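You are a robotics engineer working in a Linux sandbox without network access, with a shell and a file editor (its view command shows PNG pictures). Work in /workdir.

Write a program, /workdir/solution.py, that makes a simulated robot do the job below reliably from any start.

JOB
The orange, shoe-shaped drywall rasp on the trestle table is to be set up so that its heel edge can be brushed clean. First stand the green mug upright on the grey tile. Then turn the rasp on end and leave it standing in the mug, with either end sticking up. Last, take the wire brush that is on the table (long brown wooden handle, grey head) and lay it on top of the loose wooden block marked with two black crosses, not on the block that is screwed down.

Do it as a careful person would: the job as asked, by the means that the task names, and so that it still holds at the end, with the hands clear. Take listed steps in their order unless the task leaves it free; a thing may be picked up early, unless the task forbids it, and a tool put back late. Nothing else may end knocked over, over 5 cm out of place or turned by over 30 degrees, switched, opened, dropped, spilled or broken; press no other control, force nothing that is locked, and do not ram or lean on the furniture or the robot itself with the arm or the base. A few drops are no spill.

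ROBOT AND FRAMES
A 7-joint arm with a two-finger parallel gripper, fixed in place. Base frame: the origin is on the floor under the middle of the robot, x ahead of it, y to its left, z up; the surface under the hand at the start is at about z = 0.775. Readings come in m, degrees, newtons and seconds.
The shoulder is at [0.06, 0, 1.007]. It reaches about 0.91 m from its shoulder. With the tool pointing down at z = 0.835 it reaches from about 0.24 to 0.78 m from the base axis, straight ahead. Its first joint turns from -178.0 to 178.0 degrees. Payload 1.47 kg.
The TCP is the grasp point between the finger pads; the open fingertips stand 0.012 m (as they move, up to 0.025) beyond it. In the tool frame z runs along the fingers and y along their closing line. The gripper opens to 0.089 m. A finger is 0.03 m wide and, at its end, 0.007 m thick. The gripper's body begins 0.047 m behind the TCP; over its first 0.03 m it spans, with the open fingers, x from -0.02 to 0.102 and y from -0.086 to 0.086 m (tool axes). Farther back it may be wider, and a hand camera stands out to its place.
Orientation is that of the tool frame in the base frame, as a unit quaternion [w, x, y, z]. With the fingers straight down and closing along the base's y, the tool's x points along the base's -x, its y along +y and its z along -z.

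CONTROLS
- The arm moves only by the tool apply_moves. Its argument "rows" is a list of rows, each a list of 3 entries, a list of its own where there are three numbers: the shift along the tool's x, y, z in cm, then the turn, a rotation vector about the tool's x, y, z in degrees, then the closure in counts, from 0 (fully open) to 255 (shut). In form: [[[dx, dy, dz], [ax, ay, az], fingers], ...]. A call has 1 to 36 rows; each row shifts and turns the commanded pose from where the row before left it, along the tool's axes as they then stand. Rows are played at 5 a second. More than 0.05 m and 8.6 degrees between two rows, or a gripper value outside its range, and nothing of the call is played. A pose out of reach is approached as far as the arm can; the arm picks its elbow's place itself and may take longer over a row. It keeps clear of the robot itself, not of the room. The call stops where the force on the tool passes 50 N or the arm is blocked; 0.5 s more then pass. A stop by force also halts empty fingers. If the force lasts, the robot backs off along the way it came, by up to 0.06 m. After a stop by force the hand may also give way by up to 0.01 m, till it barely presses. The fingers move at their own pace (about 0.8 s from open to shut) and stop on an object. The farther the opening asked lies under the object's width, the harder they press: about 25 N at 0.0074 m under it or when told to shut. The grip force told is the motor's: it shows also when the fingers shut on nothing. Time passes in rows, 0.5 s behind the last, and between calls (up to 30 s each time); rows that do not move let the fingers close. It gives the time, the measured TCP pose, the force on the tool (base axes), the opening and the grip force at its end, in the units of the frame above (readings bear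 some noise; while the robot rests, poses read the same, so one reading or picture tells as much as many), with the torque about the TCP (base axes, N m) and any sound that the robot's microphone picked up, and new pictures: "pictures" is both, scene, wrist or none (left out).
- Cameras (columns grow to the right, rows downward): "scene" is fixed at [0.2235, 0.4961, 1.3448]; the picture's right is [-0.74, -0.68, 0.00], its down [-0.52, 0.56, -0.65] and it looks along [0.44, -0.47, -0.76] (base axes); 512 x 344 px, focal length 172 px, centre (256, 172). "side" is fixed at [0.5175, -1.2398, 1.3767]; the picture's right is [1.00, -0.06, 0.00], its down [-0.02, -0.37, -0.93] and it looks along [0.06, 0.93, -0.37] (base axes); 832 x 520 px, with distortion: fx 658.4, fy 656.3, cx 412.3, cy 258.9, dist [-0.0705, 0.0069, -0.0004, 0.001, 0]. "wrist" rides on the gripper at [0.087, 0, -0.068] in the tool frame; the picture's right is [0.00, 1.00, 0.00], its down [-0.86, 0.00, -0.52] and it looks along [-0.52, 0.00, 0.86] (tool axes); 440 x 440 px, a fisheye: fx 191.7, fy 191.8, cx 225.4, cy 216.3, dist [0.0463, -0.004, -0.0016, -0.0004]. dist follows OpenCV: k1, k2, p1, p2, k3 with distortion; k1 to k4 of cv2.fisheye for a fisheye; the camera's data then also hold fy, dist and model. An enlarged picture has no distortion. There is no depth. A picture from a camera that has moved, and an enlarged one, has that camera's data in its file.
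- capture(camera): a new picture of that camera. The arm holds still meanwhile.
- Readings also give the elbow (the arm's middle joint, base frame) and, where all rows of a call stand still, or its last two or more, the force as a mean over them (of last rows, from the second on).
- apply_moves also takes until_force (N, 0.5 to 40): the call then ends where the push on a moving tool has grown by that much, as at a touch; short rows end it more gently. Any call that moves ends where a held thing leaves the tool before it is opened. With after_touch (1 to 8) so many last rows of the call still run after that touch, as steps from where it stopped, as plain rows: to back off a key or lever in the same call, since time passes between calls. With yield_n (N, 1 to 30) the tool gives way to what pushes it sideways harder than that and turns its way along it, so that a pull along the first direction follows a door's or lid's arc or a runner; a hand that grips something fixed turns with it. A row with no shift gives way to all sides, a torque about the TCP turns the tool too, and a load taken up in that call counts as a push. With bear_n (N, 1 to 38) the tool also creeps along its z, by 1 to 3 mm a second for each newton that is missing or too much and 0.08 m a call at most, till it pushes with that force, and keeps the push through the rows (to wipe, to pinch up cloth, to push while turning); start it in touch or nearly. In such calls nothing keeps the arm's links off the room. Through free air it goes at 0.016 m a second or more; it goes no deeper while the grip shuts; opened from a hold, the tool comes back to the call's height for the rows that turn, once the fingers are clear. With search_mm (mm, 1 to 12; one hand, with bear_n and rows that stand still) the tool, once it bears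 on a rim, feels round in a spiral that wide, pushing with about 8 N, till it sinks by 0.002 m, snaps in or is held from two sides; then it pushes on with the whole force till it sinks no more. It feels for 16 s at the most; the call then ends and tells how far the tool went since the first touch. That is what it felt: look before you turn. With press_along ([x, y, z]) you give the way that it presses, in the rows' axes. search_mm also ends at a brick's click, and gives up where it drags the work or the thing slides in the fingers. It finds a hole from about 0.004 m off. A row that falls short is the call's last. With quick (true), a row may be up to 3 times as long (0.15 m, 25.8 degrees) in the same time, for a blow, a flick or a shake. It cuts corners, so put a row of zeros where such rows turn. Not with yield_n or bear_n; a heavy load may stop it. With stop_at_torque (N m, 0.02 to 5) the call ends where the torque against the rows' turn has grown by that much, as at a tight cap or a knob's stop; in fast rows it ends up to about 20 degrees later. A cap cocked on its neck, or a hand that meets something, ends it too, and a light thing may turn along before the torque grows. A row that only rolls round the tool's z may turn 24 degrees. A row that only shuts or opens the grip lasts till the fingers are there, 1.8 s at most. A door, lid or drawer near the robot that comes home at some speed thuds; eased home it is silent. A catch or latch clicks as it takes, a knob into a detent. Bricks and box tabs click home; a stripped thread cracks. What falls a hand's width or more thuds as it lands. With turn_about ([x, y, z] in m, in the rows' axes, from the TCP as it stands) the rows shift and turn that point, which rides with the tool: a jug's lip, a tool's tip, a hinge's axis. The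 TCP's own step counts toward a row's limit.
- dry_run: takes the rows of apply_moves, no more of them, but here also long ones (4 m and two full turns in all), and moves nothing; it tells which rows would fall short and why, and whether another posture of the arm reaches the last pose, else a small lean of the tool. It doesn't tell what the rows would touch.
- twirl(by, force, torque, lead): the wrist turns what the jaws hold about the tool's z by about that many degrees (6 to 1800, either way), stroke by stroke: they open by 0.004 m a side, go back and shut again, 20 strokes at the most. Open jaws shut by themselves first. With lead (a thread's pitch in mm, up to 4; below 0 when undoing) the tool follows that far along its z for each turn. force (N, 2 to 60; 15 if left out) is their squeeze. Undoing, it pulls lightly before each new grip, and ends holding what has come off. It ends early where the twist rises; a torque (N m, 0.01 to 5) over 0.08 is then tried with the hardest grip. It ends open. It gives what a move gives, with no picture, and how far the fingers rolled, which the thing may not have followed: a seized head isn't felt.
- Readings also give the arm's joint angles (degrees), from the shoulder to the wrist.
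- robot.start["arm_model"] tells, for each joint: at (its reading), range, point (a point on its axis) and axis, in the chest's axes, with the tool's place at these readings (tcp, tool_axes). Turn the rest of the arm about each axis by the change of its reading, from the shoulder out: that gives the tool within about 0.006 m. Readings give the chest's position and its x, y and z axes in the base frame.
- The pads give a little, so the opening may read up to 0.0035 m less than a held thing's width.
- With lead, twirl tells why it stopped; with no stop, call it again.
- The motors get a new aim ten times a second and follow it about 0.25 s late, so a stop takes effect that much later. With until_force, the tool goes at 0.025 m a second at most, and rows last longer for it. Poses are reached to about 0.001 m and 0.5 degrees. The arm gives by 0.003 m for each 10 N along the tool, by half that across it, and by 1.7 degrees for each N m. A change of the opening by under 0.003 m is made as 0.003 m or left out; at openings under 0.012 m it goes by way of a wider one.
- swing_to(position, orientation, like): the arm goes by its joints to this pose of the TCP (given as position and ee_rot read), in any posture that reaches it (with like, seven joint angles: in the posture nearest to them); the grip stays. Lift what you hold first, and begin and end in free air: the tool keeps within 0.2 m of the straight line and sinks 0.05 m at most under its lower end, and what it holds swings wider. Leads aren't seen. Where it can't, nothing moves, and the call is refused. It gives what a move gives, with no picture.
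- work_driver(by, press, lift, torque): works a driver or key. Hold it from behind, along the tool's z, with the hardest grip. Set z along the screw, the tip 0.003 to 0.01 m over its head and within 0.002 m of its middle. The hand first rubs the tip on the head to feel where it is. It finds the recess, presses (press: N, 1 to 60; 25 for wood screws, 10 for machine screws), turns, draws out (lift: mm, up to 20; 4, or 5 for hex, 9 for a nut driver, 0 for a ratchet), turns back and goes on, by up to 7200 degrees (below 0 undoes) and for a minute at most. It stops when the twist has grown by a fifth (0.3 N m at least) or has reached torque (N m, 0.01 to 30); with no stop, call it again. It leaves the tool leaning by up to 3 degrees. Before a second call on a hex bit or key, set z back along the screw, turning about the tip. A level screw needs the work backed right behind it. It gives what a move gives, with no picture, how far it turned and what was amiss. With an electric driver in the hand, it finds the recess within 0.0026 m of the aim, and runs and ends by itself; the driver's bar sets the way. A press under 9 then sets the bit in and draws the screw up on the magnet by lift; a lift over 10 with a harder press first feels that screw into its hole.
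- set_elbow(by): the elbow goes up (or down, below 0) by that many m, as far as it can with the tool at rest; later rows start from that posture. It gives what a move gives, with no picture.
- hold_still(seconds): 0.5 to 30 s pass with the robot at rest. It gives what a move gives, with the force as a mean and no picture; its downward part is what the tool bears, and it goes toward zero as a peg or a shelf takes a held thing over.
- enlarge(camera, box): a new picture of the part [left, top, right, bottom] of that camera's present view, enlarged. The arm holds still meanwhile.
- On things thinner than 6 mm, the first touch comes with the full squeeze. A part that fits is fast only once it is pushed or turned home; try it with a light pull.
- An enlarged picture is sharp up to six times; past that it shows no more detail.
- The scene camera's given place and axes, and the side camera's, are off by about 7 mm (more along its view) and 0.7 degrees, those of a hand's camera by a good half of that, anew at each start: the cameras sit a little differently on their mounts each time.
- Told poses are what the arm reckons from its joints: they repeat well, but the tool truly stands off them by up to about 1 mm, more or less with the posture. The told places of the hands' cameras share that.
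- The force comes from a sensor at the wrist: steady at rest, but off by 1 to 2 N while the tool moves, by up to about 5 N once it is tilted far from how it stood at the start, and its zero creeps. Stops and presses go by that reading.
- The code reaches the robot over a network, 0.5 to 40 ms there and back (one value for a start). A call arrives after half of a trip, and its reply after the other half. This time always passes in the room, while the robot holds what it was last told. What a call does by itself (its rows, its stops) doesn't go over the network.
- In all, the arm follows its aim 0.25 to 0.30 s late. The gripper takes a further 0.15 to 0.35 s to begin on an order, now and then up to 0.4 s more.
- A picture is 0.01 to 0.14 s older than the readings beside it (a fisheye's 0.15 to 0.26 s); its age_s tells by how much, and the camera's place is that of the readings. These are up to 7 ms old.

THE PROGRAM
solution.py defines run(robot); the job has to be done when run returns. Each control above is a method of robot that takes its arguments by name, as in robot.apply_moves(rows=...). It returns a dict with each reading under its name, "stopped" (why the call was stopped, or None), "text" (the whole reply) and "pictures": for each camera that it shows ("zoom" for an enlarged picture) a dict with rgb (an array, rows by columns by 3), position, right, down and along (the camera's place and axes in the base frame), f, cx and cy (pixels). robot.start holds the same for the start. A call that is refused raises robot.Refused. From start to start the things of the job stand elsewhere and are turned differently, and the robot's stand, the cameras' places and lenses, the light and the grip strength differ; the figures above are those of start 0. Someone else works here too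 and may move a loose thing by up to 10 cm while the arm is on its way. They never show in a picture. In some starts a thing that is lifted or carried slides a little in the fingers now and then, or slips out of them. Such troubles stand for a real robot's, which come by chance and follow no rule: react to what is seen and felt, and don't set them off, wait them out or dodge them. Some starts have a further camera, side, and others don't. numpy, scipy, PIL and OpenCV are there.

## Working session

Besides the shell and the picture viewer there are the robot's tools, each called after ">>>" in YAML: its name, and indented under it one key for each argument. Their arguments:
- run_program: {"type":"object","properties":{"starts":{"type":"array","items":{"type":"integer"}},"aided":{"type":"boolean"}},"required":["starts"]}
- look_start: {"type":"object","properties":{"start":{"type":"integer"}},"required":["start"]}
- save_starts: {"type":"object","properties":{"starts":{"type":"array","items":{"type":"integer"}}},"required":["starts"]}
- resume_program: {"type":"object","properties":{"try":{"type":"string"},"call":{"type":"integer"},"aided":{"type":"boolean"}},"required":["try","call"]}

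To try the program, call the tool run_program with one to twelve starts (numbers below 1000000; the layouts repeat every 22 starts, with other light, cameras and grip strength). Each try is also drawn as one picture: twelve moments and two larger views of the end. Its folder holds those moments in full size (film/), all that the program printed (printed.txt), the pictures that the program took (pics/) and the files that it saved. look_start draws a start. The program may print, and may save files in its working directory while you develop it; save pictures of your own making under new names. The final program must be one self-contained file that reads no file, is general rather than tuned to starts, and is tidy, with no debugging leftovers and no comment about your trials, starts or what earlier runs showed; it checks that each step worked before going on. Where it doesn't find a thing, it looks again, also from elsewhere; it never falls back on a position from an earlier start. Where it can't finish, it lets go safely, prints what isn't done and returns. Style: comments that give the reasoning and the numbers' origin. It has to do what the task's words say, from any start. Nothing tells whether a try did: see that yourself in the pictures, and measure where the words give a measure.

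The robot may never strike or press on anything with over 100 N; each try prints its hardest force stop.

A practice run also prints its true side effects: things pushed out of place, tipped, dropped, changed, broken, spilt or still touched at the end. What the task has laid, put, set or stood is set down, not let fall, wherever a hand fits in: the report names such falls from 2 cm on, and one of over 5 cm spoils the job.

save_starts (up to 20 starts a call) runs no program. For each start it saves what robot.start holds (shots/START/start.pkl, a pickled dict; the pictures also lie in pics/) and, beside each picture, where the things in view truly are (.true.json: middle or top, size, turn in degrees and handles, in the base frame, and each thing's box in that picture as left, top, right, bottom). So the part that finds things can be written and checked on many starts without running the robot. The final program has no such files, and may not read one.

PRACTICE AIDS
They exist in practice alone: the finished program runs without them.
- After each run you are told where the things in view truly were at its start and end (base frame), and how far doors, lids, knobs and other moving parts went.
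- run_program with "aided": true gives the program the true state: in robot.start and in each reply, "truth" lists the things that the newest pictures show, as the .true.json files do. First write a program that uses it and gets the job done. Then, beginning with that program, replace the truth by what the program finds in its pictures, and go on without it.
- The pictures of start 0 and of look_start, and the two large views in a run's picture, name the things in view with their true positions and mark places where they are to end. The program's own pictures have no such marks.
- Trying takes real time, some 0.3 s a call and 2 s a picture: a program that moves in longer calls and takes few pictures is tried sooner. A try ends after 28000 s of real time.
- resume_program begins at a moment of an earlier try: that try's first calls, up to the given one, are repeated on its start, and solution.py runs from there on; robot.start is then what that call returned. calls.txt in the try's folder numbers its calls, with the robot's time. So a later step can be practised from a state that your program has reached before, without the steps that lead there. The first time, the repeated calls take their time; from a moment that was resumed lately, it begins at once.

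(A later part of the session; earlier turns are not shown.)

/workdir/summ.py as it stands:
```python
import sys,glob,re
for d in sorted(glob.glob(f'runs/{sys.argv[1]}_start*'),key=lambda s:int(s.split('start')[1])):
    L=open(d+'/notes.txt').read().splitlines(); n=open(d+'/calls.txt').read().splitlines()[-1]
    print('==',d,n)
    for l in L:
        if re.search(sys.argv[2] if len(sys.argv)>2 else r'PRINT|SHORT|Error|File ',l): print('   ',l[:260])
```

>>> run_program:
  starts: [23,24,25,26,27,28,29,30]
  aided: true

```text
start 23: the program ran to its end; ended at 393 s after 219 calls; force stops 0; side effects: none; picture: runs/014_start23/film.png
truly, at the start (base frame, m): mug middle [0.255, -0.304, 0.822], turned 16.0 degrees; floor tile middle [0.697, 0.057, 0.779], turned -114.0 degrees; drywall rasp middle [0.863, -0.047, 0.798], turned -38.0 degrees; wire brush middle [0.276, -0.43, 0.788], turned 51.0 degrees; marked block middle [0.615, -0.629, 0.794], turned -35.0 degrees; screw gun middle [0.588, -0.389, 0.809], turned 30.0 degrees; carpenter pencil middle [0.417, -0.417, 0.779], turned 45.0 degrees; screw gun direction switch middle [0.584, -0.375, 0.812], slid to 0.0 (shut 0.0, open 0.008); screw gun trigger middle [0.607, -0.389, 0.809], slid to -0.0 (shut 0.0, open 0.008); screw gun chuck middle [0.643, -0.295, 0.807], turned to -0.0 degrees (shut 0.0, open 360.0)
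truly, at the end (base frame, m): mug middle [0.696, 0.076, 0.831], turned 47.0 degrees; floor tile middle [0.697, 0.057, 0.779], turned -114.0 degrees; drywall rasp middle [0.692, 0.059, 0.859], turned -175.0 degrees; wire brush middle [0.619, -0.646, 0.824], turned 145.0 degrees; marked block middle [0.615, -0.629, 0.794], turned -35.0 degrees; first cleat screw middle [0.799, -0.12, 0.819], slid to 0.0 (shut 0.0, open 0.01); wire nut middle [0.626, -0.23, 0.788], turned -45.0 degrees; wire nut middle [0.675, -0.244, 0.788], turned -45.0 degrees; screwdriver middle [0.972, -0.004, 0.787], turned -43.0 degrees; screw gun chuck middle [0.643, -0.295, 0.807], turned to -0.0 degrees (shut 0.0, open 360.0)
truly, parts that move: screw gun direction switch slides from 0 (shut) to 8 (open) mm: 0 at the start, 0 to 0 on the way, 0 at the end; screw gun trigger slides from 0 (shut) to 8 (open) mm: -0 at the start, -0 to -0 on the way, -0 at the end; screw gun chuck turns from 0 (shut) to 360 (open) degrees: -0 at the start, -0 to -0 on the way, -0 at the end; pack six release button turns from 0 (shut) to 12 (open) degrees: -0 at the start, -0 to -0 on the way, -0 at the end; table charger switch turns from 0 (shut) to 52 (open) degrees: -0 at the start, -0 to -0 on the way, -0 at the end; third cleat screw slides from 0 (shut) to 16 (open) mm: -0 at the start, -0 to -0 on the way, -0 at the end; pack five release button turns from 0 (shut) to 12 (open) degrees: -0 at the start, -0 to -0 on the way, -0 at the end; first cleat screw slides from 0 (shut) to 10 (open) mm: 0 at the start, 0 to 0 on the way, 0 at the end
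Trying again: the rasp slipped out of the fingers.
Trying again: the brush slipped out of the fingers.

start 24: the program ran to its end; ended at 394 s after 220 calls; force stops 0; side effects: none; picture: runs/014_start24/film.png
truly, at the start (base frame, m): mug middle [0.385, -0.148, 0.822], turned 64.0 degrees; floor tile middle [0.672, 0.104, 0.779], turned 26.0 degrees; drywall rasp middle [0.792, -0.027, 0.798], turned 33.0 degrees; wire brush middle [0.204, -0.427, 0.788], turned -43.0 degrees; marked block middle [0.632, -0.656, 0.794], turned -46.0 degrees
truly, at the end (base frame, m): mug middle [0.65, 0.127, 0.831], turned 145.0 degrees; floor tile middle [0.672, 0.104, 0.779], turned 26.0 degrees; drywall rasp middle [0.662, 0.124, 0.857], turned -70.0 degrees; wire brush middle [0.628, -0.645, 0.826], turned -46.0 degrees; marked block middle [0.632, -0.656, 0.794], turned -46.0 degrees; first cleat screw middle [0.799, -0.12, 0.819], slid to 0.0 (shut 0.0, open 0.01); wire nut middle [0.626, -0.23, 0.788], turned -45.0 degrees; screwdriver middle [0.972, -0.003, 0.787], turned -43.0 degrees; wire nut middle [0.675, -0.244, 0.788], turned -45.0 degrees
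truly, parts that move: screw gun chuck turns from 0 (shut) to 360 (open) degrees: -0 at the start, -0 to -0 on the way, -0 at the end; screw gun direction switch slides from 0 (shut) to 8 (open) mm: 0 at the start, 0 to 0 on the way, 0 at the end; screw gun trigger slides from 0 (shut) to 8 (open) mm: -0 at the start, -0 to -0 on the way, -0 at the end; pack six release button turns from 0 (shut) to 12 (open) degrees: -0 at the start, -0 to -0 on the way, -0 at the end; table charger switch turns from 0 (shut) to 52 (open) degrees: -0 at the start, -0 to -0 on the way, -0 at the end; third cleat screw slides from 0 (shut) to 16 (open) mm: -0 at the start, -0 to -0 on the way, -0 at the end; pack five release button turns from 0 (shut) to 12 (open) degrees: -0 at the start, -0 to -0 on the way, -0 at the end; first cleat screw slides from 0 (shut) to 10 (open) mm: 0 at the start, 0 to 0 on the way, 0 at the end
solution.py:1539: RuntimeWarning: invalid value encountered in arccos
  note('inhand',k,f"t={o['t']:.1f} d(tool)={np.round((np.array(t['centre'])-c)@T.R*1000).tolist()} tilt {t['tilt']} vs {np.degrees(np.arccos(F.R[2,2])):.0f} foot {t['foot_top_z'][0]:.3f} w {o['width']} F {o['wrist_force']} T {o['torque']}")
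Trying again: the rasp slipped out of the fingers.
Trying again: the brush slipped out of the fingers.

start 25: the program ran to its end; ended at 509 s after 292 calls; force stops 0; side effects: none; picture: runs/014_start25/film.png
truly, at the start (base frame, m): mug middle [0.374, -0.312, 0.822], turned 119.0 degrees; floor tile middle [0.677, 0.036, 0.779], turned -176.0 degrees; drywall rasp middle [0.898, -0.035, 0.798], turned -40.0 degrees; wire brush middle [0.164, -0.414, 0.788], turned -80.0 degrees; marked block middle [0.595, -0.667, 0.794], turned 122.0 degrees
truly, at the end (base frame, m): mug middle [0.659, 0.042, 0.831], turned 158.0 degrees; floor tile middle [0.677, 0.036, 0.779], turned -176.0 degrees; drywall rasp middle [0.674, 0.027, 0.857], turned 82.0 degrees; wire brush middle [0.598, -0.664, 0.826], turned -57.0 degrees; marked block middle [0.595, -0.667, 0.794], turned 122.0 degrees; first cleat screw middle [0.799, -0.12, 0.819], slid to 0.0 (shut 0.0, open 0.01); second cleat screw middle [0.764, -0.155, 0.819], slid to 0.0 (shut 0.0, open 0.01); wire nut middle [0.626, -0.23, 0.788], turned -45.0 degrees; wire nut middle [0.675, -0.244, 0.788], turned -45.0 degrees; screw gun chuck middle [0.644, -0.295, 0.807], turned to -0.0 degrees (shut 0.0, open 360.0); screwdriver middle [0.972, -0.003, 0.787], turned -43.0 degrees
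truly, parts that move: screw gun chuck turns from 0 (shut) to 360 (open) degrees: -0 at the start, -0 to -0 on the way, -0 at the end; third cleat screw slides from 0 (shut) to 16 (open) mm: -0 at the start, -0 to -0 on the way, -0 at the end; screw gun direction switch slides from 0 (shut) to 8 (open) mm: 0 at the start, 0 to 0 on the way, 0 at the end; screw gun trigger slides from 0 (shut) to 8 (open) mm: -0 at the start, -0 to -0 on the way, -0 at the end; pack six release button turns from 0 (shut) to 12 (open) degrees: -0 at the start, -0 to -0 on the way, -0 at the end; table charger switch turns from 0 (shut) to 52 (open) degrees: -0 at the start, -0 to -0 on the way, -0 at the end; pack five release button turns from 0 (shut) to 12 (open) degrees: -0 at the start, -0 to -0 on the way, -0 at the end; first cleat screw slides from 0 (shut) to 10 (open) mm: 0 at the start, 0 to 0 on the way, 0 at the end
Trying again: the mug is no longer where it was.
Trying again: the mug slipped out of the fingers.
solution.py:1539: RuntimeWarning: invalid value encountered in arccos
  note('inhand',k,f"t={o['t']:.1f} d(tool)={np.round((np.array(t['centre'])-c)@T.R*1000).tolist()} tilt {t['tilt']} vs {np.degrees(np.arccos(F.R[2,2])):.0f} foot {t['foot_top_z'][0]:.3f} w {o['width']} F {o['wrist_force']} T {o['torque']}")
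Trying again: the rasp slipped out of the fingers.
Trying again: the rasp slipped out of the fingers.
Trying again: the brush slipped out of the fingers.
Trying again: the arm stopped on its way: out of reach.

start 26: the program ran to its end; ended at 409 s after 237 calls; force stops 0; side effects: none; picture: runs/014_start26/film.png
truly, at the start (base frame, m): mug middle [0.409, -0.197, 0.822], turned -79.0 degrees; floor tile middle [0.716, 0.071, 0.779], turned -17.0 degrees; drywall rasp middle [0.898, -0.035, 0.798], turned -40.0 degrees; wire brush middle [0.139, -0.491, 0.788], turned -80.0 degrees; marked block middle [0.582, -0.681, 0.794], turned -37.0 degrees; battery pack middle [0.357, -0.597, 0.861], turned -135.0 degrees; pack six release button middle [0.317, -0.638, 0.86], turned to -0.0 degrees (shut 0.0, open 12.0); table charger switch middle [0.288, -0.641, 0.837], turned to -0.0 degrees (shut 0.0, open 52.0); table charger middle [0.333, -0.615, 0.803], turned -135.0 degrees; carpenter pencil middle [0.417, -0.417, 0.779], turned 45.0 degrees
truly, at the end (base frame, m): mug middle [0.723, 0.066, 0.831], turned -30.0 degrees; floor tile middle [0.716, 0.071, 0.779], turned -17.0 degrees; drywall rasp middle [0.707, 0.067, 0.857], turned 92.0 degrees; wire brush middle [0.58, -0.674, 0.826], turned -37.0 degrees; marked block middle [0.582, -0.681, 0.794], turned -37.0 degrees; screwdriver middle [0.972, -0.003, 0.787], turned -43.0 degrees; wire nut middle [0.626, -0.23, 0.788], turned -45.0 degrees; wire nut middle [0.675, -0.244, 0.788], turned -45.0 degrees; screw gun chuck middle [0.644, -0.295, 0.807], turned to -0.0 degrees (shut 0.0, open 360.0); seam tape roll middle [0.955, -0.148, 0.799], turned -45.0 degrees
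truly, parts that move: pack six release button turns from 0 (shut) to 12 (open) degrees: -0 at the start, -0 to -0 on the way, -0 at the end; table charger switch turns from 0 (shut) to 52 (open) degrees: -0 at the start, -0 to -0 on the way, -0 at the end; screw gun direction switch slides from 0 (shut) to 8 (open) mm: 0 at the start, 0 to 0 on the way, 0 at the end; screw gun trigger slides from 0 (shut) to 8 (open) mm: -0 at the start, -0 to -0 on the way, -0 at the end; screw gun chuck turns from 0 (shut) to 360 (open) degrees: -0 at the start, -0 to -0 on the way, -0 at the end; third cleat screw slides from 0 (shut) to 16 (open) mm: -0 at the start, -0 to -0 on the way, -0 at the end; pack five release button turns from 0 (shut) to 12 (open) degrees: -0 at the start, -0 to -0 on the way, -0 at the end; first cleat screw slides from 0 (shut) to 10 (open) mm: 0 at the start, 0 to 0 on the way, 0 at the end
Trying again: the rasp slipped out of the fingers.
Trying again: the brush slipped out of the fingers.

start 27: the program ran to its end; ended at 362 s after 210 calls; force stops 0; side effects: none; picture: runs/014_start27/film.png
truly, at the start (base frame, m): mug middle [0.497, 0.184, 0.822], turned -177.0 degrees; floor tile middle [0.484, 0.416, 0.779], turned -173.0 degrees; drywall rasp middle [0.591, 0.603, 0.798], turned -4.0 degrees; wire brush middle [0.526, -0.278, 0.788], turned 66.0 degrees; marked block middle [0.925, -0.023, 0.794], turned -4.0 degrees
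truly, at the end (base frame, m): mug middle [0.466, 0.397, 0.831], turned -151.0 degrees; floor tile middle [0.484, 0.416, 0.779], turned -173.0 degrees; drywall rasp middle [0.485, 0.399, 0.857], turned 117.0 degrees; wire brush middle [0.905, -0.03, 0.824], turned 156.0 degrees; marked block middle [0.925, -0.023, 0.794], turned -4.0 degrees; second cleat screw middle [0.65, 0.43, 0.819], slid to 0.0 (shut 0.0, open 0.01); wire nut middle [0.605, 0.28, 0.788], turned 0.0 degrees; first cleat screw middle [0.65, 0.48, 0.819], slid to 0.0 (shut 0.0, open 0.01); wire nut middle [0.65, 0.305, 0.788], turned 0.0 degrees; screw gun chuck middle [0.664, 0.246, 0.807], turned to -0.0 degrees (shut 0.0, open 360.0); screw gun direction switch middle [0.678, 0.148, 0.812], slid to 0.0 (shut 0.0, open 0.008); screw gun middle [0.691, 0.141, 0.809], turned 75.0 degrees; screw gun trigger middle [0.704, 0.154, 0.809], slid to -0.0 (shut 0.0, open 0.008); single wall box middle [0.79, 0.35, 0.81], turned 10.0 degrees
truly, parts that move: screw gun chuck turns from 0 (shut) to 360 (open) degrees: -0 at the start, -0 to -0 on the way, -0 at the end; third cleat screw slides from 0 (shut) to 16 (open) mm: -0 at the start, -0 to -0 on the way, -0 at the end; screw gun direction switch slides from 0 (shut) to 8 (open) mm: 0 at the start, 0 to 0 on the way, 0 at the end; screw gun trigger slides from 0 (shut) to 8 (open) mm: -0 at the start, -0 to -0 on the way, -0 at the end; table charger switch turns from 0 (shut) to 52 (open) degrees: -0 at the start, -0 to -0 on the way, -0 at the end; pack six release button turns from 0 (shut) to 12 (open) degrees: -0 at the start, -0 to -0 on the way, -0 at the end; pack five release button turns from 0 (shut) to 12 (open) degrees: -0 at the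 start, -0 to -0 on the way, -0 at the end; second cleat screw slides from 0 (shut) to 10 (open) mm: 0 at the start, 0 to 0 on the way, 0 at the end
Trying again: the rasp slipped out of the fingers.
Trying again: the brush slipped out of the fingers.

start 28: the program ran to its end; ended at 457 s after 269 calls; force stops 0; side effects: none; picture: runs/014_start28/film.png
truly, at the start (base frame, m): mug middle [0.389, -0.141, 0.822], turned 2.0 degrees; floor tile middle [0.532, -0.038, 0.779], turned -151.0 degrees; drywall rasp middle [0.863, 0.007, 0.798], turned 134.0 degrees; wire brush middle [0.304, -0.27, 0.788], turned 109.0 degrees; marked block middle [0.615, -0.629, 0.794], turned -35.0 degrees
truly, at the end (base frame, m): mug middle [0.55, -0.035, 0.831], turned 17.0 degrees; floor tile middle [0.532, -0.038, 0.779], turned -151.0 degrees; drywall rasp middle [0.528, -0.051, 0.855], turned -113.0 degrees; wire brush middle [0.624, -0.617, 0.824], turned 146.0 degrees; marked block middle [0.615, -0.629, 0.794], turned -35.0 degrees; wire nut middle [0.626, -0.23, 0.788], turned -45.0 degrees; third cleat screw middle [0.728, -0.191, 0.808], slid to -0.0 (shut 0.0, open 0.016); second cleat screw middle [0.764, -0.155, 0.819], slid to 0.0 (shut 0.0, open 0.01); wire nut middle [0.675, -0.244, 0.788], turned -45.0 degrees; screw gun chuck middle [0.644, -0.295, 0.807], turned to -0.0 degrees (shut 0.0, open 360.0); first cleat screw middle [0.799, -0.12, 0.819], slid to 0.0 (shut 0.0, open 0.01); screw gun middle [0.588, -0.389, 0.809], turned 30.0 degrees; screw gun direction switch middle [0.584, -0.374, 0.812], slid to 0.0 (shut 0.0, open 0.008); screw gun trigger middle [0.607, -0.389, 0.809], slid to -0.0 (shut 0.0, open 0.008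)
truly, parts that move: screw gun chuck turns from 0 (shut) to 360 (open) degrees: -0 at the start, -0 to -0 on the way, -0 at the end; third cleat screw slides from 0 (shut) to 16 (open) mm: -0 at the start, -0 to -0 on the way, -0 at the end; screw gun direction switch slides from 0 (shut) to 8 (open) mm: 0 at the start, 0 to 0 on the way, 0 at the end; screw gun trigger slides from 0 (shut) to 8 (open) mm: -0 at the start, -0 to -0 on the way, -0 at the end; pack six release button turns from 0 (shut) to 12 (open) degrees: -0 at the start, -0 to -0 on the way, -0 at the end; table charger switch turns from 0 (shut) to 52 (open) degrees: -0 at the start, -0 to -0 on the way, -0 at the end; pack five release button turns from 0 (shut) to 12 (open) degrees: -0 at the start, -0 to -0 on the way, -0 at the end; first cleat screw slides from 0 (shut) to 10 (open) mm: 0 at the start, 0 to 0 on the way, 0 at the end
Trying again: the rasp is no longer where it was.
Trying again: the rasp slipped out of the fingers.
Trying again: the rasp slipped out of the fingers.
Trying again: the rasp slipped out of the fingers.
Trying again: the brush slipped out of the fingers.

start 29: the program ran to its end; ended at 451 s after 262 calls; force stops 0; side effects: none; picture: runs/014_start29/film.png
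truly, at the start (base frame, m): mug middle [0.395, 0.204, 0.822], turned -124.0 degrees; floor tile middle [0.415, 0.545, 0.779], turned 91.0 degrees; drywall rasp middle [0.635, 0.582, 0.798], turned -177.0 degrees; wire brush middle [0.425, 0.061, 0.788], turned -171.0 degrees; marked block middle [0.941, -0.031, 0.794], turned 171.0 degrees
truly, at the end (base frame, m): mug middle [0.412, 0.527, 0.831], turned -101.0 degrees; floor tile middle [0.415, 0.545, 0.779], turned 91.0 degrees; drywall rasp middle [0.424, 0.537, 0.856], turned -45.0 degrees; wire brush middle [0.903, -0.034, 0.824], turned 160.0 degrees; marked block middle [0.941, -0.031, 0.794], turned 171.0 degrees; first cleat screw middle [0.65, 0.48, 0.819], slid to 0.0 (shut 0.0, open 0.01); wire nut middle [0.605, 0.28, 0.788], turned 0.0 degrees; screwdriver middle [0.69, 0.685, 0.787], turned 2.0 degrees; wire nut middle [0.65, 0.305, 0.788], turned 0.0 degrees; screw gun chuck middle [0.664, 0.246, 0.807], turned to -0.0 degrees (shut 0.0, open 360.0)
truly, parts that move: screw gun chuck turns from 0 (shut) to 360 (open) degrees: -0 at the start, -0 to -0 on the way, -0 at the end; third cleat screw slides from 0 (shut) to 16 (open) mm: -0 at the start, -0 to -0 on the way, -0 at the end; screw gun direction switch slides from 0 (shut) to 8 (open) mm: 0 at the start, 0 to 0 on the way, 0 at the end; screw gun trigger slides from 0 (shut) to 8 (open) mm: -0 at the start, -0 to -0 on the way, -0 at the end; pack six release button turns from 0 (shut) to 12 (open) degrees: -0 at the start, -0 to -0 on the way, -0 at the end; table charger switch turns from 0 (shut) to 52 (open) degrees: -0 at the start, -0 to -0 on the way, -0 at the end; pack five release button turns from 0 (shut) to 12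 (open) degrees: -0 at the start, -0 to -0 on the way, -0 at the end; first cleat screw slides from 0 (shut) to 10 (open) mm: 0 at the start, 0 to 0 on the way, 0 at the end
Trying again: the mug slipped out of the fingers.
Trying again: the rasp slipped out of the fingers.
Trying again: the brush slipped out of the fingers.

start 30: the program ran to its end; ended at 403 s after 236 calls; force stops 0; side effects: none; picture: runs/014_start30/film.png
truly, at the start (base frame, m): mug middle [0.41, 0.268, 0.822], turned -72.0 degrees; floor tile middle [0.433, 0.506, 0.779], turned -32.0 degrees; drywall rasp middle [0.618, 0.596, 0.798], turned -143.0 degrees; wire brush middle [0.442, -0.028, 0.788], turned -118.0 degrees; marked block middle [0.882, -0.063, 0.794], turned -11.0 degrees; wire nut middle [0.605, 0.28, 0.788], turned 0.0 degrees; screw gun chuck middle [0.664, 0.246, 0.807], turned to -0.0 degrees (shut 0.0, open 360.0)
truly, at the end (base frame, m): mug middle [0.42, 0.483, 0.831], turned -87.0 degrees; floor tile middle [0.433, 0.506, 0.779], turned -32.0 degrees; drywall rasp middle [0.41, 0.507, 0.856], turned 147.0 degrees; wire brush middle [0.885, -0.072, 0.824], turned -179.0 degrees; marked block middle [0.882, -0.063, 0.794], turned -11.0 degrees; second cleat screw middle [0.65, 0.43, 0.819], slid to 0.0 (shut 0.0, open 0.01); first cleat screw middle [0.65, 0.48, 0.819], slid to 0.0 (shut 0.0, open 0.01); wire nut middle [0.605, 0.28, 0.788], turned 0.0 degrees; wire nut middle [0.65, 0.305, 0.788], turned 0.0 degrees; screw gun chuck middle [0.664, 0.246, 0.807], turned to -0.0 degrees (shut 0.0, open 360.0); screwdriver middle [0.69, 0.685, 0.787], turned 2.0 degrees
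truly, parts that move: screw gun chuck turns from 0 (shut) to 360 (open) degrees: -0 at the start, -0 to -0 on the way, -0 at the end; third cleat screw slides from 0 (shut) to 16 (open) mm: -0 at the start, -0 to -0 on the way, -0 at the end; screw gun direction switch slides from 0 (shut) to 8 (open) mm: 0 at the start, 0 to 0 on the way, 0 at the end; screw gun trigger slides from 0 (shut) to 8 (open) mm: -0 at the start, -0 to -0 on the way, -0 at the end; table charger switch turns from 0 (shut) to 52 (open) degrees: -0 at the start, -0 to -0 on the way, -0 at the end; pack six release button turns from 0 (shut) to 12 (open) degrees: -0 at the start, -0 to -0 on the way, -0 at the end; pack five release button turns from 0 (shut) to 12 (open) degrees: -0 at the start, -0 to -0 on the way, -0 at the end; second cleat screw slides from 0 (shut) to 10 (open) mm: 0 at the start, 0 to 0 on the way, 0 at the end
solution.py:1539: RuntimeWarning: invalid value encountered in arccos
  note('inhand',k,f"t={o['t']:.1f} d(tool)={np.round((np.array(t['centre'])-c)@T.R*1000).tolist()} tilt {t['tilt']} vs {np.degrees(np.arccos(F.R[2,2])):.0f} foot {t['foot_top_z'][0]:.3f} w {o['width']} F {o['wrist_force']} T {o['torque']}")
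Trying again: the rasp slipped out of the fingers.
Trying again: the brush slipped out of the fingers.
```

```bash
cd /workdir && python3 summ.py 014 'propped|refit|SHORT|no bearing|Error' | sed -E "s/\{'stopped.*'joint angles'/J/" | cut -c1-210; for f in runs/014_start*/notes.txt; do grep -B2 -A4 refit $f | grep -E 'inhand' | head -2 | tail -1| cut -c1-110; done
```

```text
== runs/014_start23 219 393.1 s capture
    [c112 v40] SHORT [0.0362, -0.0234, 0.0001, 0.1209, 11.5971, 39.7743] J: [15.5, 76.1, -46.6, 19.0, 15.2, 83.5, 37.
    [c125 v45] spot rasp F([839.2, -24.8, 797.5] rv[35.6, 109.8, 104.2]) propped ERR [-11.8, -16.8] -0.9 tilt 93
    [c136 v48] refit 0.8944 [-1.1, -6.9, -1.6]
    [c198 v72] spot brush F([312.4, -455.7, 787.4] rv[-88.8, -45.9, 40.6]) propped ERR [11.4, -9.7] -0.3 tilt 97
== runs/014_start24 220 394.0 s capture
    [c113 v40] SHORT [0.0224, -0.0199, -0.0013, 0.1723, 6.5331, -20.7787] J: [-16.5, 76.0, 36.0, 21.9, 1.9, 86.9, -3
    [c126 v45] spot rasp F([754.1, 9.3, 775.0] rv[0.0, 0.0, 36.0]) propped ERR [2.1, -0.7] 0.0 tilt 0
    [c137 v48] refit 1.0000 [-0.2, -1.7, -1.5]
    [c197 v72] spot brush F([300.7, -366.9, 775.0] rv[0.0, 0.0, -1.4]) propped ERR [0.7, -0.9] -0.4 tilt 0
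== runs/014_start25 292 509.0 s capture
    [c155 v58] spot rasp F([895.3, -34.5, 775.0] rv[0.0, 0.0, 139.1]) propped ERR [0.3, -0.5] -0.9 tilt 0
    [c177 v65] spot rasp F([885.1, -25.9, 775.0] rv[0.0, 0.0, 138.3]) propped ERR [1.1, -0.9] -0.7 tilt 0
    [c188 v68] refit 0.9917 [0.8, -0.5, 0.0]
    [c237 v86] SHORT [-0.1062, 0.0516, -0.0349, -10.8002, 4.0685, -13.9151] J: [-60.1, 65.8, 61.2, 28.6, 105.1, -83.2, 
    [c238 v86] SHORT [-0.0057, -0.0165, -0.1073, -8.1553, 8.0309, -13.4169] J: [-60.7, 65.4, 61.4, 29.4, 105.6, -83.2, 
    [c251 v92] spot brush F([167.6, -421.2, 775.0] rv[0.0, 0.0, -80.3]) propped ERR [0.6, -0.2] 0.7 tilt 0
    [c263 v94] SHORT [-0.0742, 0.0392, -0.0015, -7.8209, -0.0442, -0.1076] J: [-67.5, 76.5, 75.6, 28.8, 103.8, -49.3, 
== runs/014_start26 237 408.7 s capture
    [c125 v45] spot rasp F([858.6, 10.7, 775.0] rv[0.0, 0.0, 134.0]) propped ERR [0.6, -0.3] -0.0 tilt 0
    [c152 v51] refit 0.9928 [-1.0, 0.2, -6.1]
    [c214 v75] spot brush F([204.2, -500.0, 784.9] rv[1.3, 1.9, -66.7]) propped ERR [8.2, -9.0] 0.3 tilt 12
== runs/014_start27 210 362.4 s capture
    [c116 v41] spot rasp F([546.8, 586.7, 775.0] rv[0.0, 0.0, 10.6]) propped ERR [-0.2, -0.3] -0.4 tilt 0
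    [c127 v44] refit 1.0000 [1.8, -1.8, -5.9]
    [c189 v68] spot brush F([559.9, -271.0, 787.4] rv[-72.3, -77.6, 68.6]) propped ERR [14.9, -1.0] 0.0 tilt 90
== runs/014_start28 269 456.8 s capture
    [c120 v44] SHORT [0.0095, 0.0058, -0.0016, -0.4642, 4.4121, 24.8315] J: [21.0, 72.4, -22.7, 21.1, -9.2, 87.4, 56.
    [c133 v49] spot rasp F([799.7, 47.5, 775.0] rv[0.0, 0.0, 131.8]) propped ERR [1.7, 0.5] -0.2 tilt 0
    [c153 v56] spot rasp F([761.9, 38.4, 775.0] rv[0.0, 0.0, 124.4]) propped ERR [1.9, -0.6] -0.6 tilt 0
    [c173 v63] spot rasp F([742.6, 29.8, 775.0] rv[0.0, 0.0, 122.0]) propped ERR [2.6, -0.2] -0.0 tilt 0
    [c184 v66] refit 0.9844 [2.1, -0.4, 3.8]
    [c246 v91] spot brush F([265.7, -335.2, 787.4] rv[58.0, 95.1, 84.2]) propped ERR [-8.3, -7.2] 0.2 tilt 97
== runs/014_start29 262 450.9 s capture
    [c144 v52] spot rasp F([573.2, 571.4, 775.0] rv[0.0, 0.0, 4.1]) propped ERR [0.2, 0.4] 0.1 tilt 0
    [c179 v62] refit 0.9904 [4.5, -1.2, -4.0]
    [c241 v86] spot brush F([445.8, 43.2, 787.4] rv[-23.1, 123.1, -108.9]) propped ERR [-4.2, 12.2] 0.3 tilt 97
== runs/014_start30 236 402.8 s capture
    [c113 v40] spot rasp F([512.6, 582.6, 783.2] rv[-1.6, 2.4, 67.8]) propped ERR [-1.4, -2.4] 0.8 tilt 5
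    [c148 v50] refit 0.9922 [-1.2, -1.0, 0.0]
    [c210 v74] spot brush F([501.4, -31.3, 787.4] rv[-65.6, 86.5, -76.5]) propped ERR [-13.6, 5.7] 0.3 tilt 90
[c137 v48] inhand apply_moves t=230.6 d(tool)=[0.0, 1.0, -1.0] tilt 91 vs 90 foot 0.798 w 0.0437 F [-1.9, -0.2
[c138 v48] inhand apply_moves t=234.4 d(tool)=[-3.0, -1.0, -2.0] tilt 89 vs 90 foot 0.804 w 0.0389 F [0.1, -0.
[c189 v68] inhand apply_moves t=297.6 d(tool)=[-1.0, 1.0, -0.0] tilt 90 vs 90 foot 0.802 w 0.0388 F [-1.6, -0.
[c153 v51] inhand apply_moves t=246.3 d(tool)=[-2.0, -1.0, -2.0] tilt 87 vs 90 foot 0.802 w 0.0387 F [0.2, -0.
[c128 v44] inhand apply_moves t=200.7 d(tool)=[-1.0, -2.0, -4.0] tilt 87 vs 90 foot 0.802 w 0.0386 F [0.0, 0.1
[c185 v66] inhand apply_moves t=294.3 d(tool)=[-1.0, 0.0, 1.0] tilt 92 vs 90 foot 0.799 w 0.0389 F [-0.1, -0.7
[c180 v62] inhand apply_moves t=287.1 d(tool)=[-0.0, -2.0, -4.0] tilt 90 vs 90 foot 0.802 w 0.0383 F [-0.5, -0
[c149 v50] inhand apply_moves t=235.5 d(tool)=[0.0, -0.0, -0.0] tilt 91 vs 90 foot 0.801 w 0.0384 F [1.0, 2.0,
```

```bash
cd /workdir && wc -l src/*.py && cat src/10_geometry.py src/20_view.py
```

```text
  148 src/10_geometry.py
  154 src/20_view.py
   49 src/25_outline.py
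   62 src/27_calibration.py
  147 src/30_stereo.py
  231 src/40_things.py
   87 src/50_arm.py
  215 src/55_eyes.py
  405 src/60_job.py
 1498 total
import copy
import itertools

import cv2
import numpy as np
from scipy import ndimage
from scipy.optimize import least_squares
from scipy.spatial import ConvexHull
from scipy.spatial.transform import Rotation

# ------------------------------------------------------------------ figures
# Metres, degrees and newtons throughout.

# From the robot's description.
TABLE = 0.775                               # height of the table top
SHOULDER = np.array([0.06, 0.0, 1.007])
CAMERA = np.array([0.087, 0.0, -0.068])     # hand camera, tool frame
PAD = np.array([0.0, 0.0, 0.010])           # middle of the pads, as they stand on a narrow thing
OPEN = 0.0887                               # widest opening

# From the arm's model: the wrist lies this far behind the TCP and beside the
# tool's axis, and gets this far from the shoulder.
WRIST_BACK, WRIST_ASIDE, WRIST_REACH = 0.2466, 0.0763, 0.649

# Sizes of the things, measured in enlarged pictures.
MUG_RADIUS, MUG_HEIGHT, MUG_BORE, MUG_FLOOR = 0.039, 0.095, 0.0345, 0.008
TILE_SIDE, TILE_HEIGHT = 0.150, 0.009
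RASP_LENGTH, RASP_WIDTH, RASP_HEIGHT = 0.140, 0.042, 0.046
BRUSH_LENGTH, BRUSH_WIDTH, BRUSH_HEIGHT, HANDLE_HEIGHT = 0.260, 0.022, 0.026, 0.012
BLOCK_LENGTH, BLOCK_WIDTH, BLOCK_HEIGHT = 0.160, 0.089, 0.038
CROSS_SPACING = 0.080
BRUSH_BALANCE = 0.018       # from the middle towards the head: the centroid of handle and head

UP = np.array([0.0, 0.0, 1.0])


# ----------------------------------------------------------------- geometry

def unit(v):
    return v / (np.linalg.norm(v, axis=-1, keepdims=True) + 1e-12)


def wrap(angle, period=360.0):
    return (angle + period / 2) % period - period / 2


def towards(angle):
    """Level unit vector(s) of a compass angle."""
    a = np.radians(angle)
    return np.stack([np.cos(a), np.sin(a), 0 * a], -1)


def bearing(v):
    v = np.asarray(v)
    return np.degrees(np.arctan2(v[..., 1], v[..., 0]))


def radius(v):
    v = np.asarray(v)
    return np.hypot(v[..., 0], v[..., 1])


def lattice(*axes):
    """All combinations of the axes' values, one per row."""
    return np.stack(np.meshgrid(*axes, indexing="ij"), -1).reshape(-1, len(axes)).astype(float)


def spread_points(parts, spacing):
    """Points all through convex parts, about a spacing apart."""
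    cloud = np.vstack([np.linspace(corner, part, 24).reshape(-1, 3) for part in parts for corner in part])
    _, first = np.unique(np.rint(cloud / spacing), axis=0, return_index=True)
    return np.unique(np.vstack([cloud[first], *parts]), axis=0)


class Frame:
    """A rigid placement: origin p and axes R (columns)."""

    def __init__(self, p, R=np.eye(3)):
        self.p, self.R = np.array(p, float), np.array(R, float)

    @staticmethod
    def level(x, y, z, yaw):
        return Frame([x, y, z], Rotation.from_euler("z", yaw, degrees=True).as_matrix())

    def __call__(self, points):
        return np.asarray(points) @ self.R.T + self.p

    def __mul__(self, other):
        return Frame(self(other.p), self.R @ other.R)

    def inverse(self):
        return Frame(-self.p @ self.R, self.R.T)

    def nudged(self, twist):
        """Shifted by twist[:3] and turned about its origin by twist[3:] (radians)."""
        return Frame(self.p + twist[:3], Rotation.from_rotvec(twist[3:]).as_matrix() @ self.R)

    @property
    def yaw(self):
        return float(bearing(self.R[:, 0]))


# A pose of the tool is [x, y, z, heading, lean, roll]. With lean and roll zero
# the fingers point down and the camera is on the side of the heading; lean
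# swings the fingers towards the heading, roll swings them to its left.

def tool_axes(pose):
    pose = np.asarray(pose, float)
    angles = pose[..., [3, 5, 4]] * [1, 1, -1]
    return Rotation.from_euler("ZXY", angles, degrees=True).as_matrix() * [1, -1, -1]


def tool_frame(pose):
    return Frame(pose[:3], tool_axes(pose))


def make_pose(place, heading, lean, roll=0.0, point=(0.0, 0.0, 0.0)):
    """The pose that brings a point of the tool frame to a place. The heading is
    taken within half a turn of straight out, which is the range of the last joint."""
    out = bearing(place)
    pose = np.array([*place, out + wrap(heading - out), lean, roll], float)
    pose[:3] -= tool_axes(pose) @ point
    return pose


def shifted(pose, by):
    return pose + np.r_[by, 0.0, 0.0, 0.0]


def between(way, step, turn):
    """Poses along a list of waypoints, no more than step and turn apart."""
    poses = [way[0]]
    for a, b in zip(way, way[1:]):
        n = int(np.ceil(max(np.linalg.norm((b - a)[:3]) / step, np.abs((b - a)[3:]).sum() / turn, 1)))
        poses += [a + (b - a) * (i + 1) / n for i in range(n)]
    return np.array(poses)


def wrist_places(poses):
    """Where the wrist stands when it is turned towards the shoulder, as it is at long reach."""
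    z = tool_axes(poses)[..., 2]
    hub = poses[..., :3] - WRIST_BACK * z
    home = SHOULDER - hub
    return hub + WRIST_ASIDE * unit(home - z * np.sum(home * z, -1, keepdims=True))


def spare_reach(poses):
    return WRIST_REACH - np.linalg.norm(wrist_places(poses) - SHOULDER, axis=-1)


# ----------------------------------------------------------------- pictures

class Grid:
    """A level raster: cell [i, j] lies at origin + (i, j) * cell."""

    def __init__(self, low, high, cell):
        self.origin, self.cell = np.array(low[:2], float), cell
        self.shape = tuple(np.ceil((np.array(high[:2]) - self.origin) / cell).astype(int) + 1)

    @staticmethod
    def around(place, half, cell):
        return Grid(np.asarray(place[:2]) - half, np.asarray(place[:2]) + half, cell)

    def points(self, z):
        xy = np.moveaxis(np.indices(self.shape), 0, -1) * self.cell + self.origin
        return np.dstack([xy, np.broadcast_to(z, self.shape)]).astype(np.float32)

    def place(self, index, z):
        return np.r_[self.origin + np.asarray(index) * self.cell, z]

    def index(self, points):
        ij = np.rint((np.asarray(points)[..., :2] - self.origin) / self.cell).astype(int)
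        return np.clip(ij[..., 0], 0, self.shape[0] - 1), np.clip(ij[..., 1], 0, self.shape[1] - 1)


def fingertip(opening):
    """How far the tips stand beyond the TCP: they ride on 55 mm links, from
    12 mm when open to 25 mm when nearly shut."""
    return np.sqrt(0.055 ** 2 - (opening / 2 - 0.009) ** 2) - 0.030


def hand_parts(opening):
    """The hand as convex parts (corner points, tool frame), measured in side views."""
    tip, y = fingertip(opening), opening / 2

    def slab(*sections):
        return np.vstack([lattice(xs, ys, [z]) for xs, ys, z in sections])

    parts = []
    for side in (-1, 1):
        mirror = [1, side, 1]
        wide, narrow = (-0.015, 0.016), (-0.008, 0.008)
        parts += [slab((wide, (y, y + 0.007), tip), (wide, (y, y + 0.007), tip - 0.012)) * mirror,
                  slab((wide, (y, y + 0.011), tip - 0.012), (wide, (y, y + 0.018), tip - 0.050)) * mirror,
                  slab(((-0.015, 0.020), (y + 0.004, y + 0.020), tip - 0.045),
                       (narrow, (0.03, y + 0.044), tip - 0.076), (narrow, (0.02, 0.053), -0.095)) * mirror]
    body = slab(((-0.020, 0.024), (-0.052, 0.052), -0.047), ((-0.038, 0.036), (-0.052, 0.052), -0.065),
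                ((-0.038, 0.036), (-0.052, 0.052), -0.145))
    rear_box = slab(*[((-0.058, -0.034), (-0.018, 0.018), z) for z in (-0.078, -0.122)])
    camera = slab(((0.072, 0.098), (-0.016, 0.016), -0.058), ((0.080, 0.108), (-0.016, 0.016), -0.085),
                  ((0.030, 0.040), (-0.008, 0.008), -0.125))
    return parts + [body, rear_box, camera]


def white_of(picture):
    """The colour cast, from the gripper's white body at the foot of the hand camera's picture."""
    rows, columns = picture["rgb"].shape[:2]
    body = picture["rgb"][int(0.87 * rows):int(0.95 * rows), int(0.35 * columns):int(0.65 * columns)]
    white = np.median(body.reshape(-1, 3), axis=0)
    return white / white[1]


def tints(rgb):
    """Log brightness, and the log ratios of red and of blue to green. The two
    ratios hardly change between light and shade. They measure about:
    table 0.1, -0.15; tile and brush head 0, -0.03; brush handle 0.21, -0.17;
    blocks 0.14, -0.26; rasp 0.66, -0.64; mug -0.5, -0.55."""
    logs = np.log(rgb + 4)
    return np.stack([logs.mean(-1), logs[..., 0] - logs[..., 1], logs[..., 2] - logs[..., 1]], -1)


def is_table(_, red, blue):
    return (red > 0.03) & (blue < -0.08)


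def is_grey(_, red, blue):
    return (abs(red) < 0.09) & (abs(blue) < 0.11)


def is_brown(_, red, blue):
    return (abs(red - 0.22) < 0.12) & (abs(blue + 0.18) < 0.14)


def is_green(_, red, blue):
    return (red < -0.06) & (blue < -0.08)


def is_orange(_, red, blue):
    return (red > 0.4) & (blue < -0.3)


def outline(corners, eye, spacing):
    """Points along the silhouette of a convex part, and its outward normals there."""
    rays = corners - eye
    ahead = unit(unit(rays).mean(0))
    across = np.linalg.svd(ahead[None])[2][1:]
    flat = (rays @ across.T) / np.maximum(rays @ ahead, 1e-3)[:, None]
    ring = corners[cv2.convexHull(flat.astype(np.float32), returnPoints=False)[:, 0]]
    edges = np.roll(ring, -1, axis=0) - ring
    # Edges are weighed by how long they look, not by how long they are.
    ends = np.r_[0, np.cumsum(np.linalg.norm(np.cross(edges, unit(ring + edges / 2 - eye)), axis=1))]
    along = np.interp(np.arange(spacing / 2, ends[-1], spacing), ends, np.arange(len(ends)))
    index = along.astype(int)
    points = ring[index] + edges[index] * (along - index)[:, None]
    normals = unit(np.cross(edges[index], points - eye))
    return points, normals * np.sign(np.sum(normals * (points - corners.mean(0)), 1))[:, None]


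class View:
    """One picture of the hand's fisheye camera."""

    def __init__(self, picture, tool, opening, white, correction=None):
        self.focal = np.array([picture["f"], picture["fy"]], np.float32)
        self.middle = np.array([picture["cx"], picture["cy"]], np.float32) - 0.5
        self.dist = picture["dist"]
        self.told = Frame(picture["position"], np.array([picture[k] for k in ("right", "down", "along")]).T)
        self.camera, self.tool = self.told * correction if correction else self.told, tool
        self.tints = tints(cv2.GaussianBlur(picture["rgb"] / white.astype(np.float32), (0, 0), 0.6))
        # Clear is where the picture shows the room: not the lens's dark rim and not the hand,
        # which may show 14 pixels off while the camera's true place is unknown.
        rows, columns = np.indices(self.tints.shape[:2])
        self.clear = np.float32(np.hypot(columns - self.middle[0], rows - self.middle[1]) < 213)
        self.hide([tool(part) for part in hand_parts(opening)[:-2]], 3 if correction else 14)

    def covered(self, corners):
        """1 where the picture shows a convex part."""
        ring = self.project(outline(corners, self.camera.p, 0.002)[0])
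        return cv2.fillPoly(np.zeros(self.tints.shape[:2], np.uint8), [np.int32(np.rint(ring))], 1)

    def hide(self, parts, margin):
        round_brush = cv2.getStructuringElement(cv2.MORPH_ELLIPSE, (2 * margin + 1,) * 2)
        self.clear = self.clear * (cv2.dilate(sum(self.covered(part) for part in parts), round_brush) == 0)

    def project(self, points):
        local = (np.asarray(points, np.float32) - self.camera.p.astype(np.float32)) @ self.camera.R.astype(np.float32)
        xy, z = local[..., :2], local[..., 2:]
        off = np.hypot(xy[..., :1], xy[..., 1:]) + 1e-9
        angle = np.arctan2(off, z)
        square = angle * angle
        k1, k2, k3, k4 = (float(k) for k in self.dist)
        bent = angle * (1 + square * (k1 + square * (k2 + square * (k3 + square * k4))))
        return xy * (bent / off) * self.focal + self.middle

    @staticmethod
    def pick(image, pixels):
        """Values of an image at an array (rows by columns by 2) of pixel places."""
        return cv2.remap(image, np.ascontiguousarray(pixels, np.float32), None, cv2.INTER_LINEAR)

    def sample(self, points):
        """Tints at an array (rows by columns by 3) of points, and where they are in clear view."""
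        pixels = self.project(points)
        return self.pick(self.tints, pixels), self.pick(self.clear, pixels) > 0.99
```

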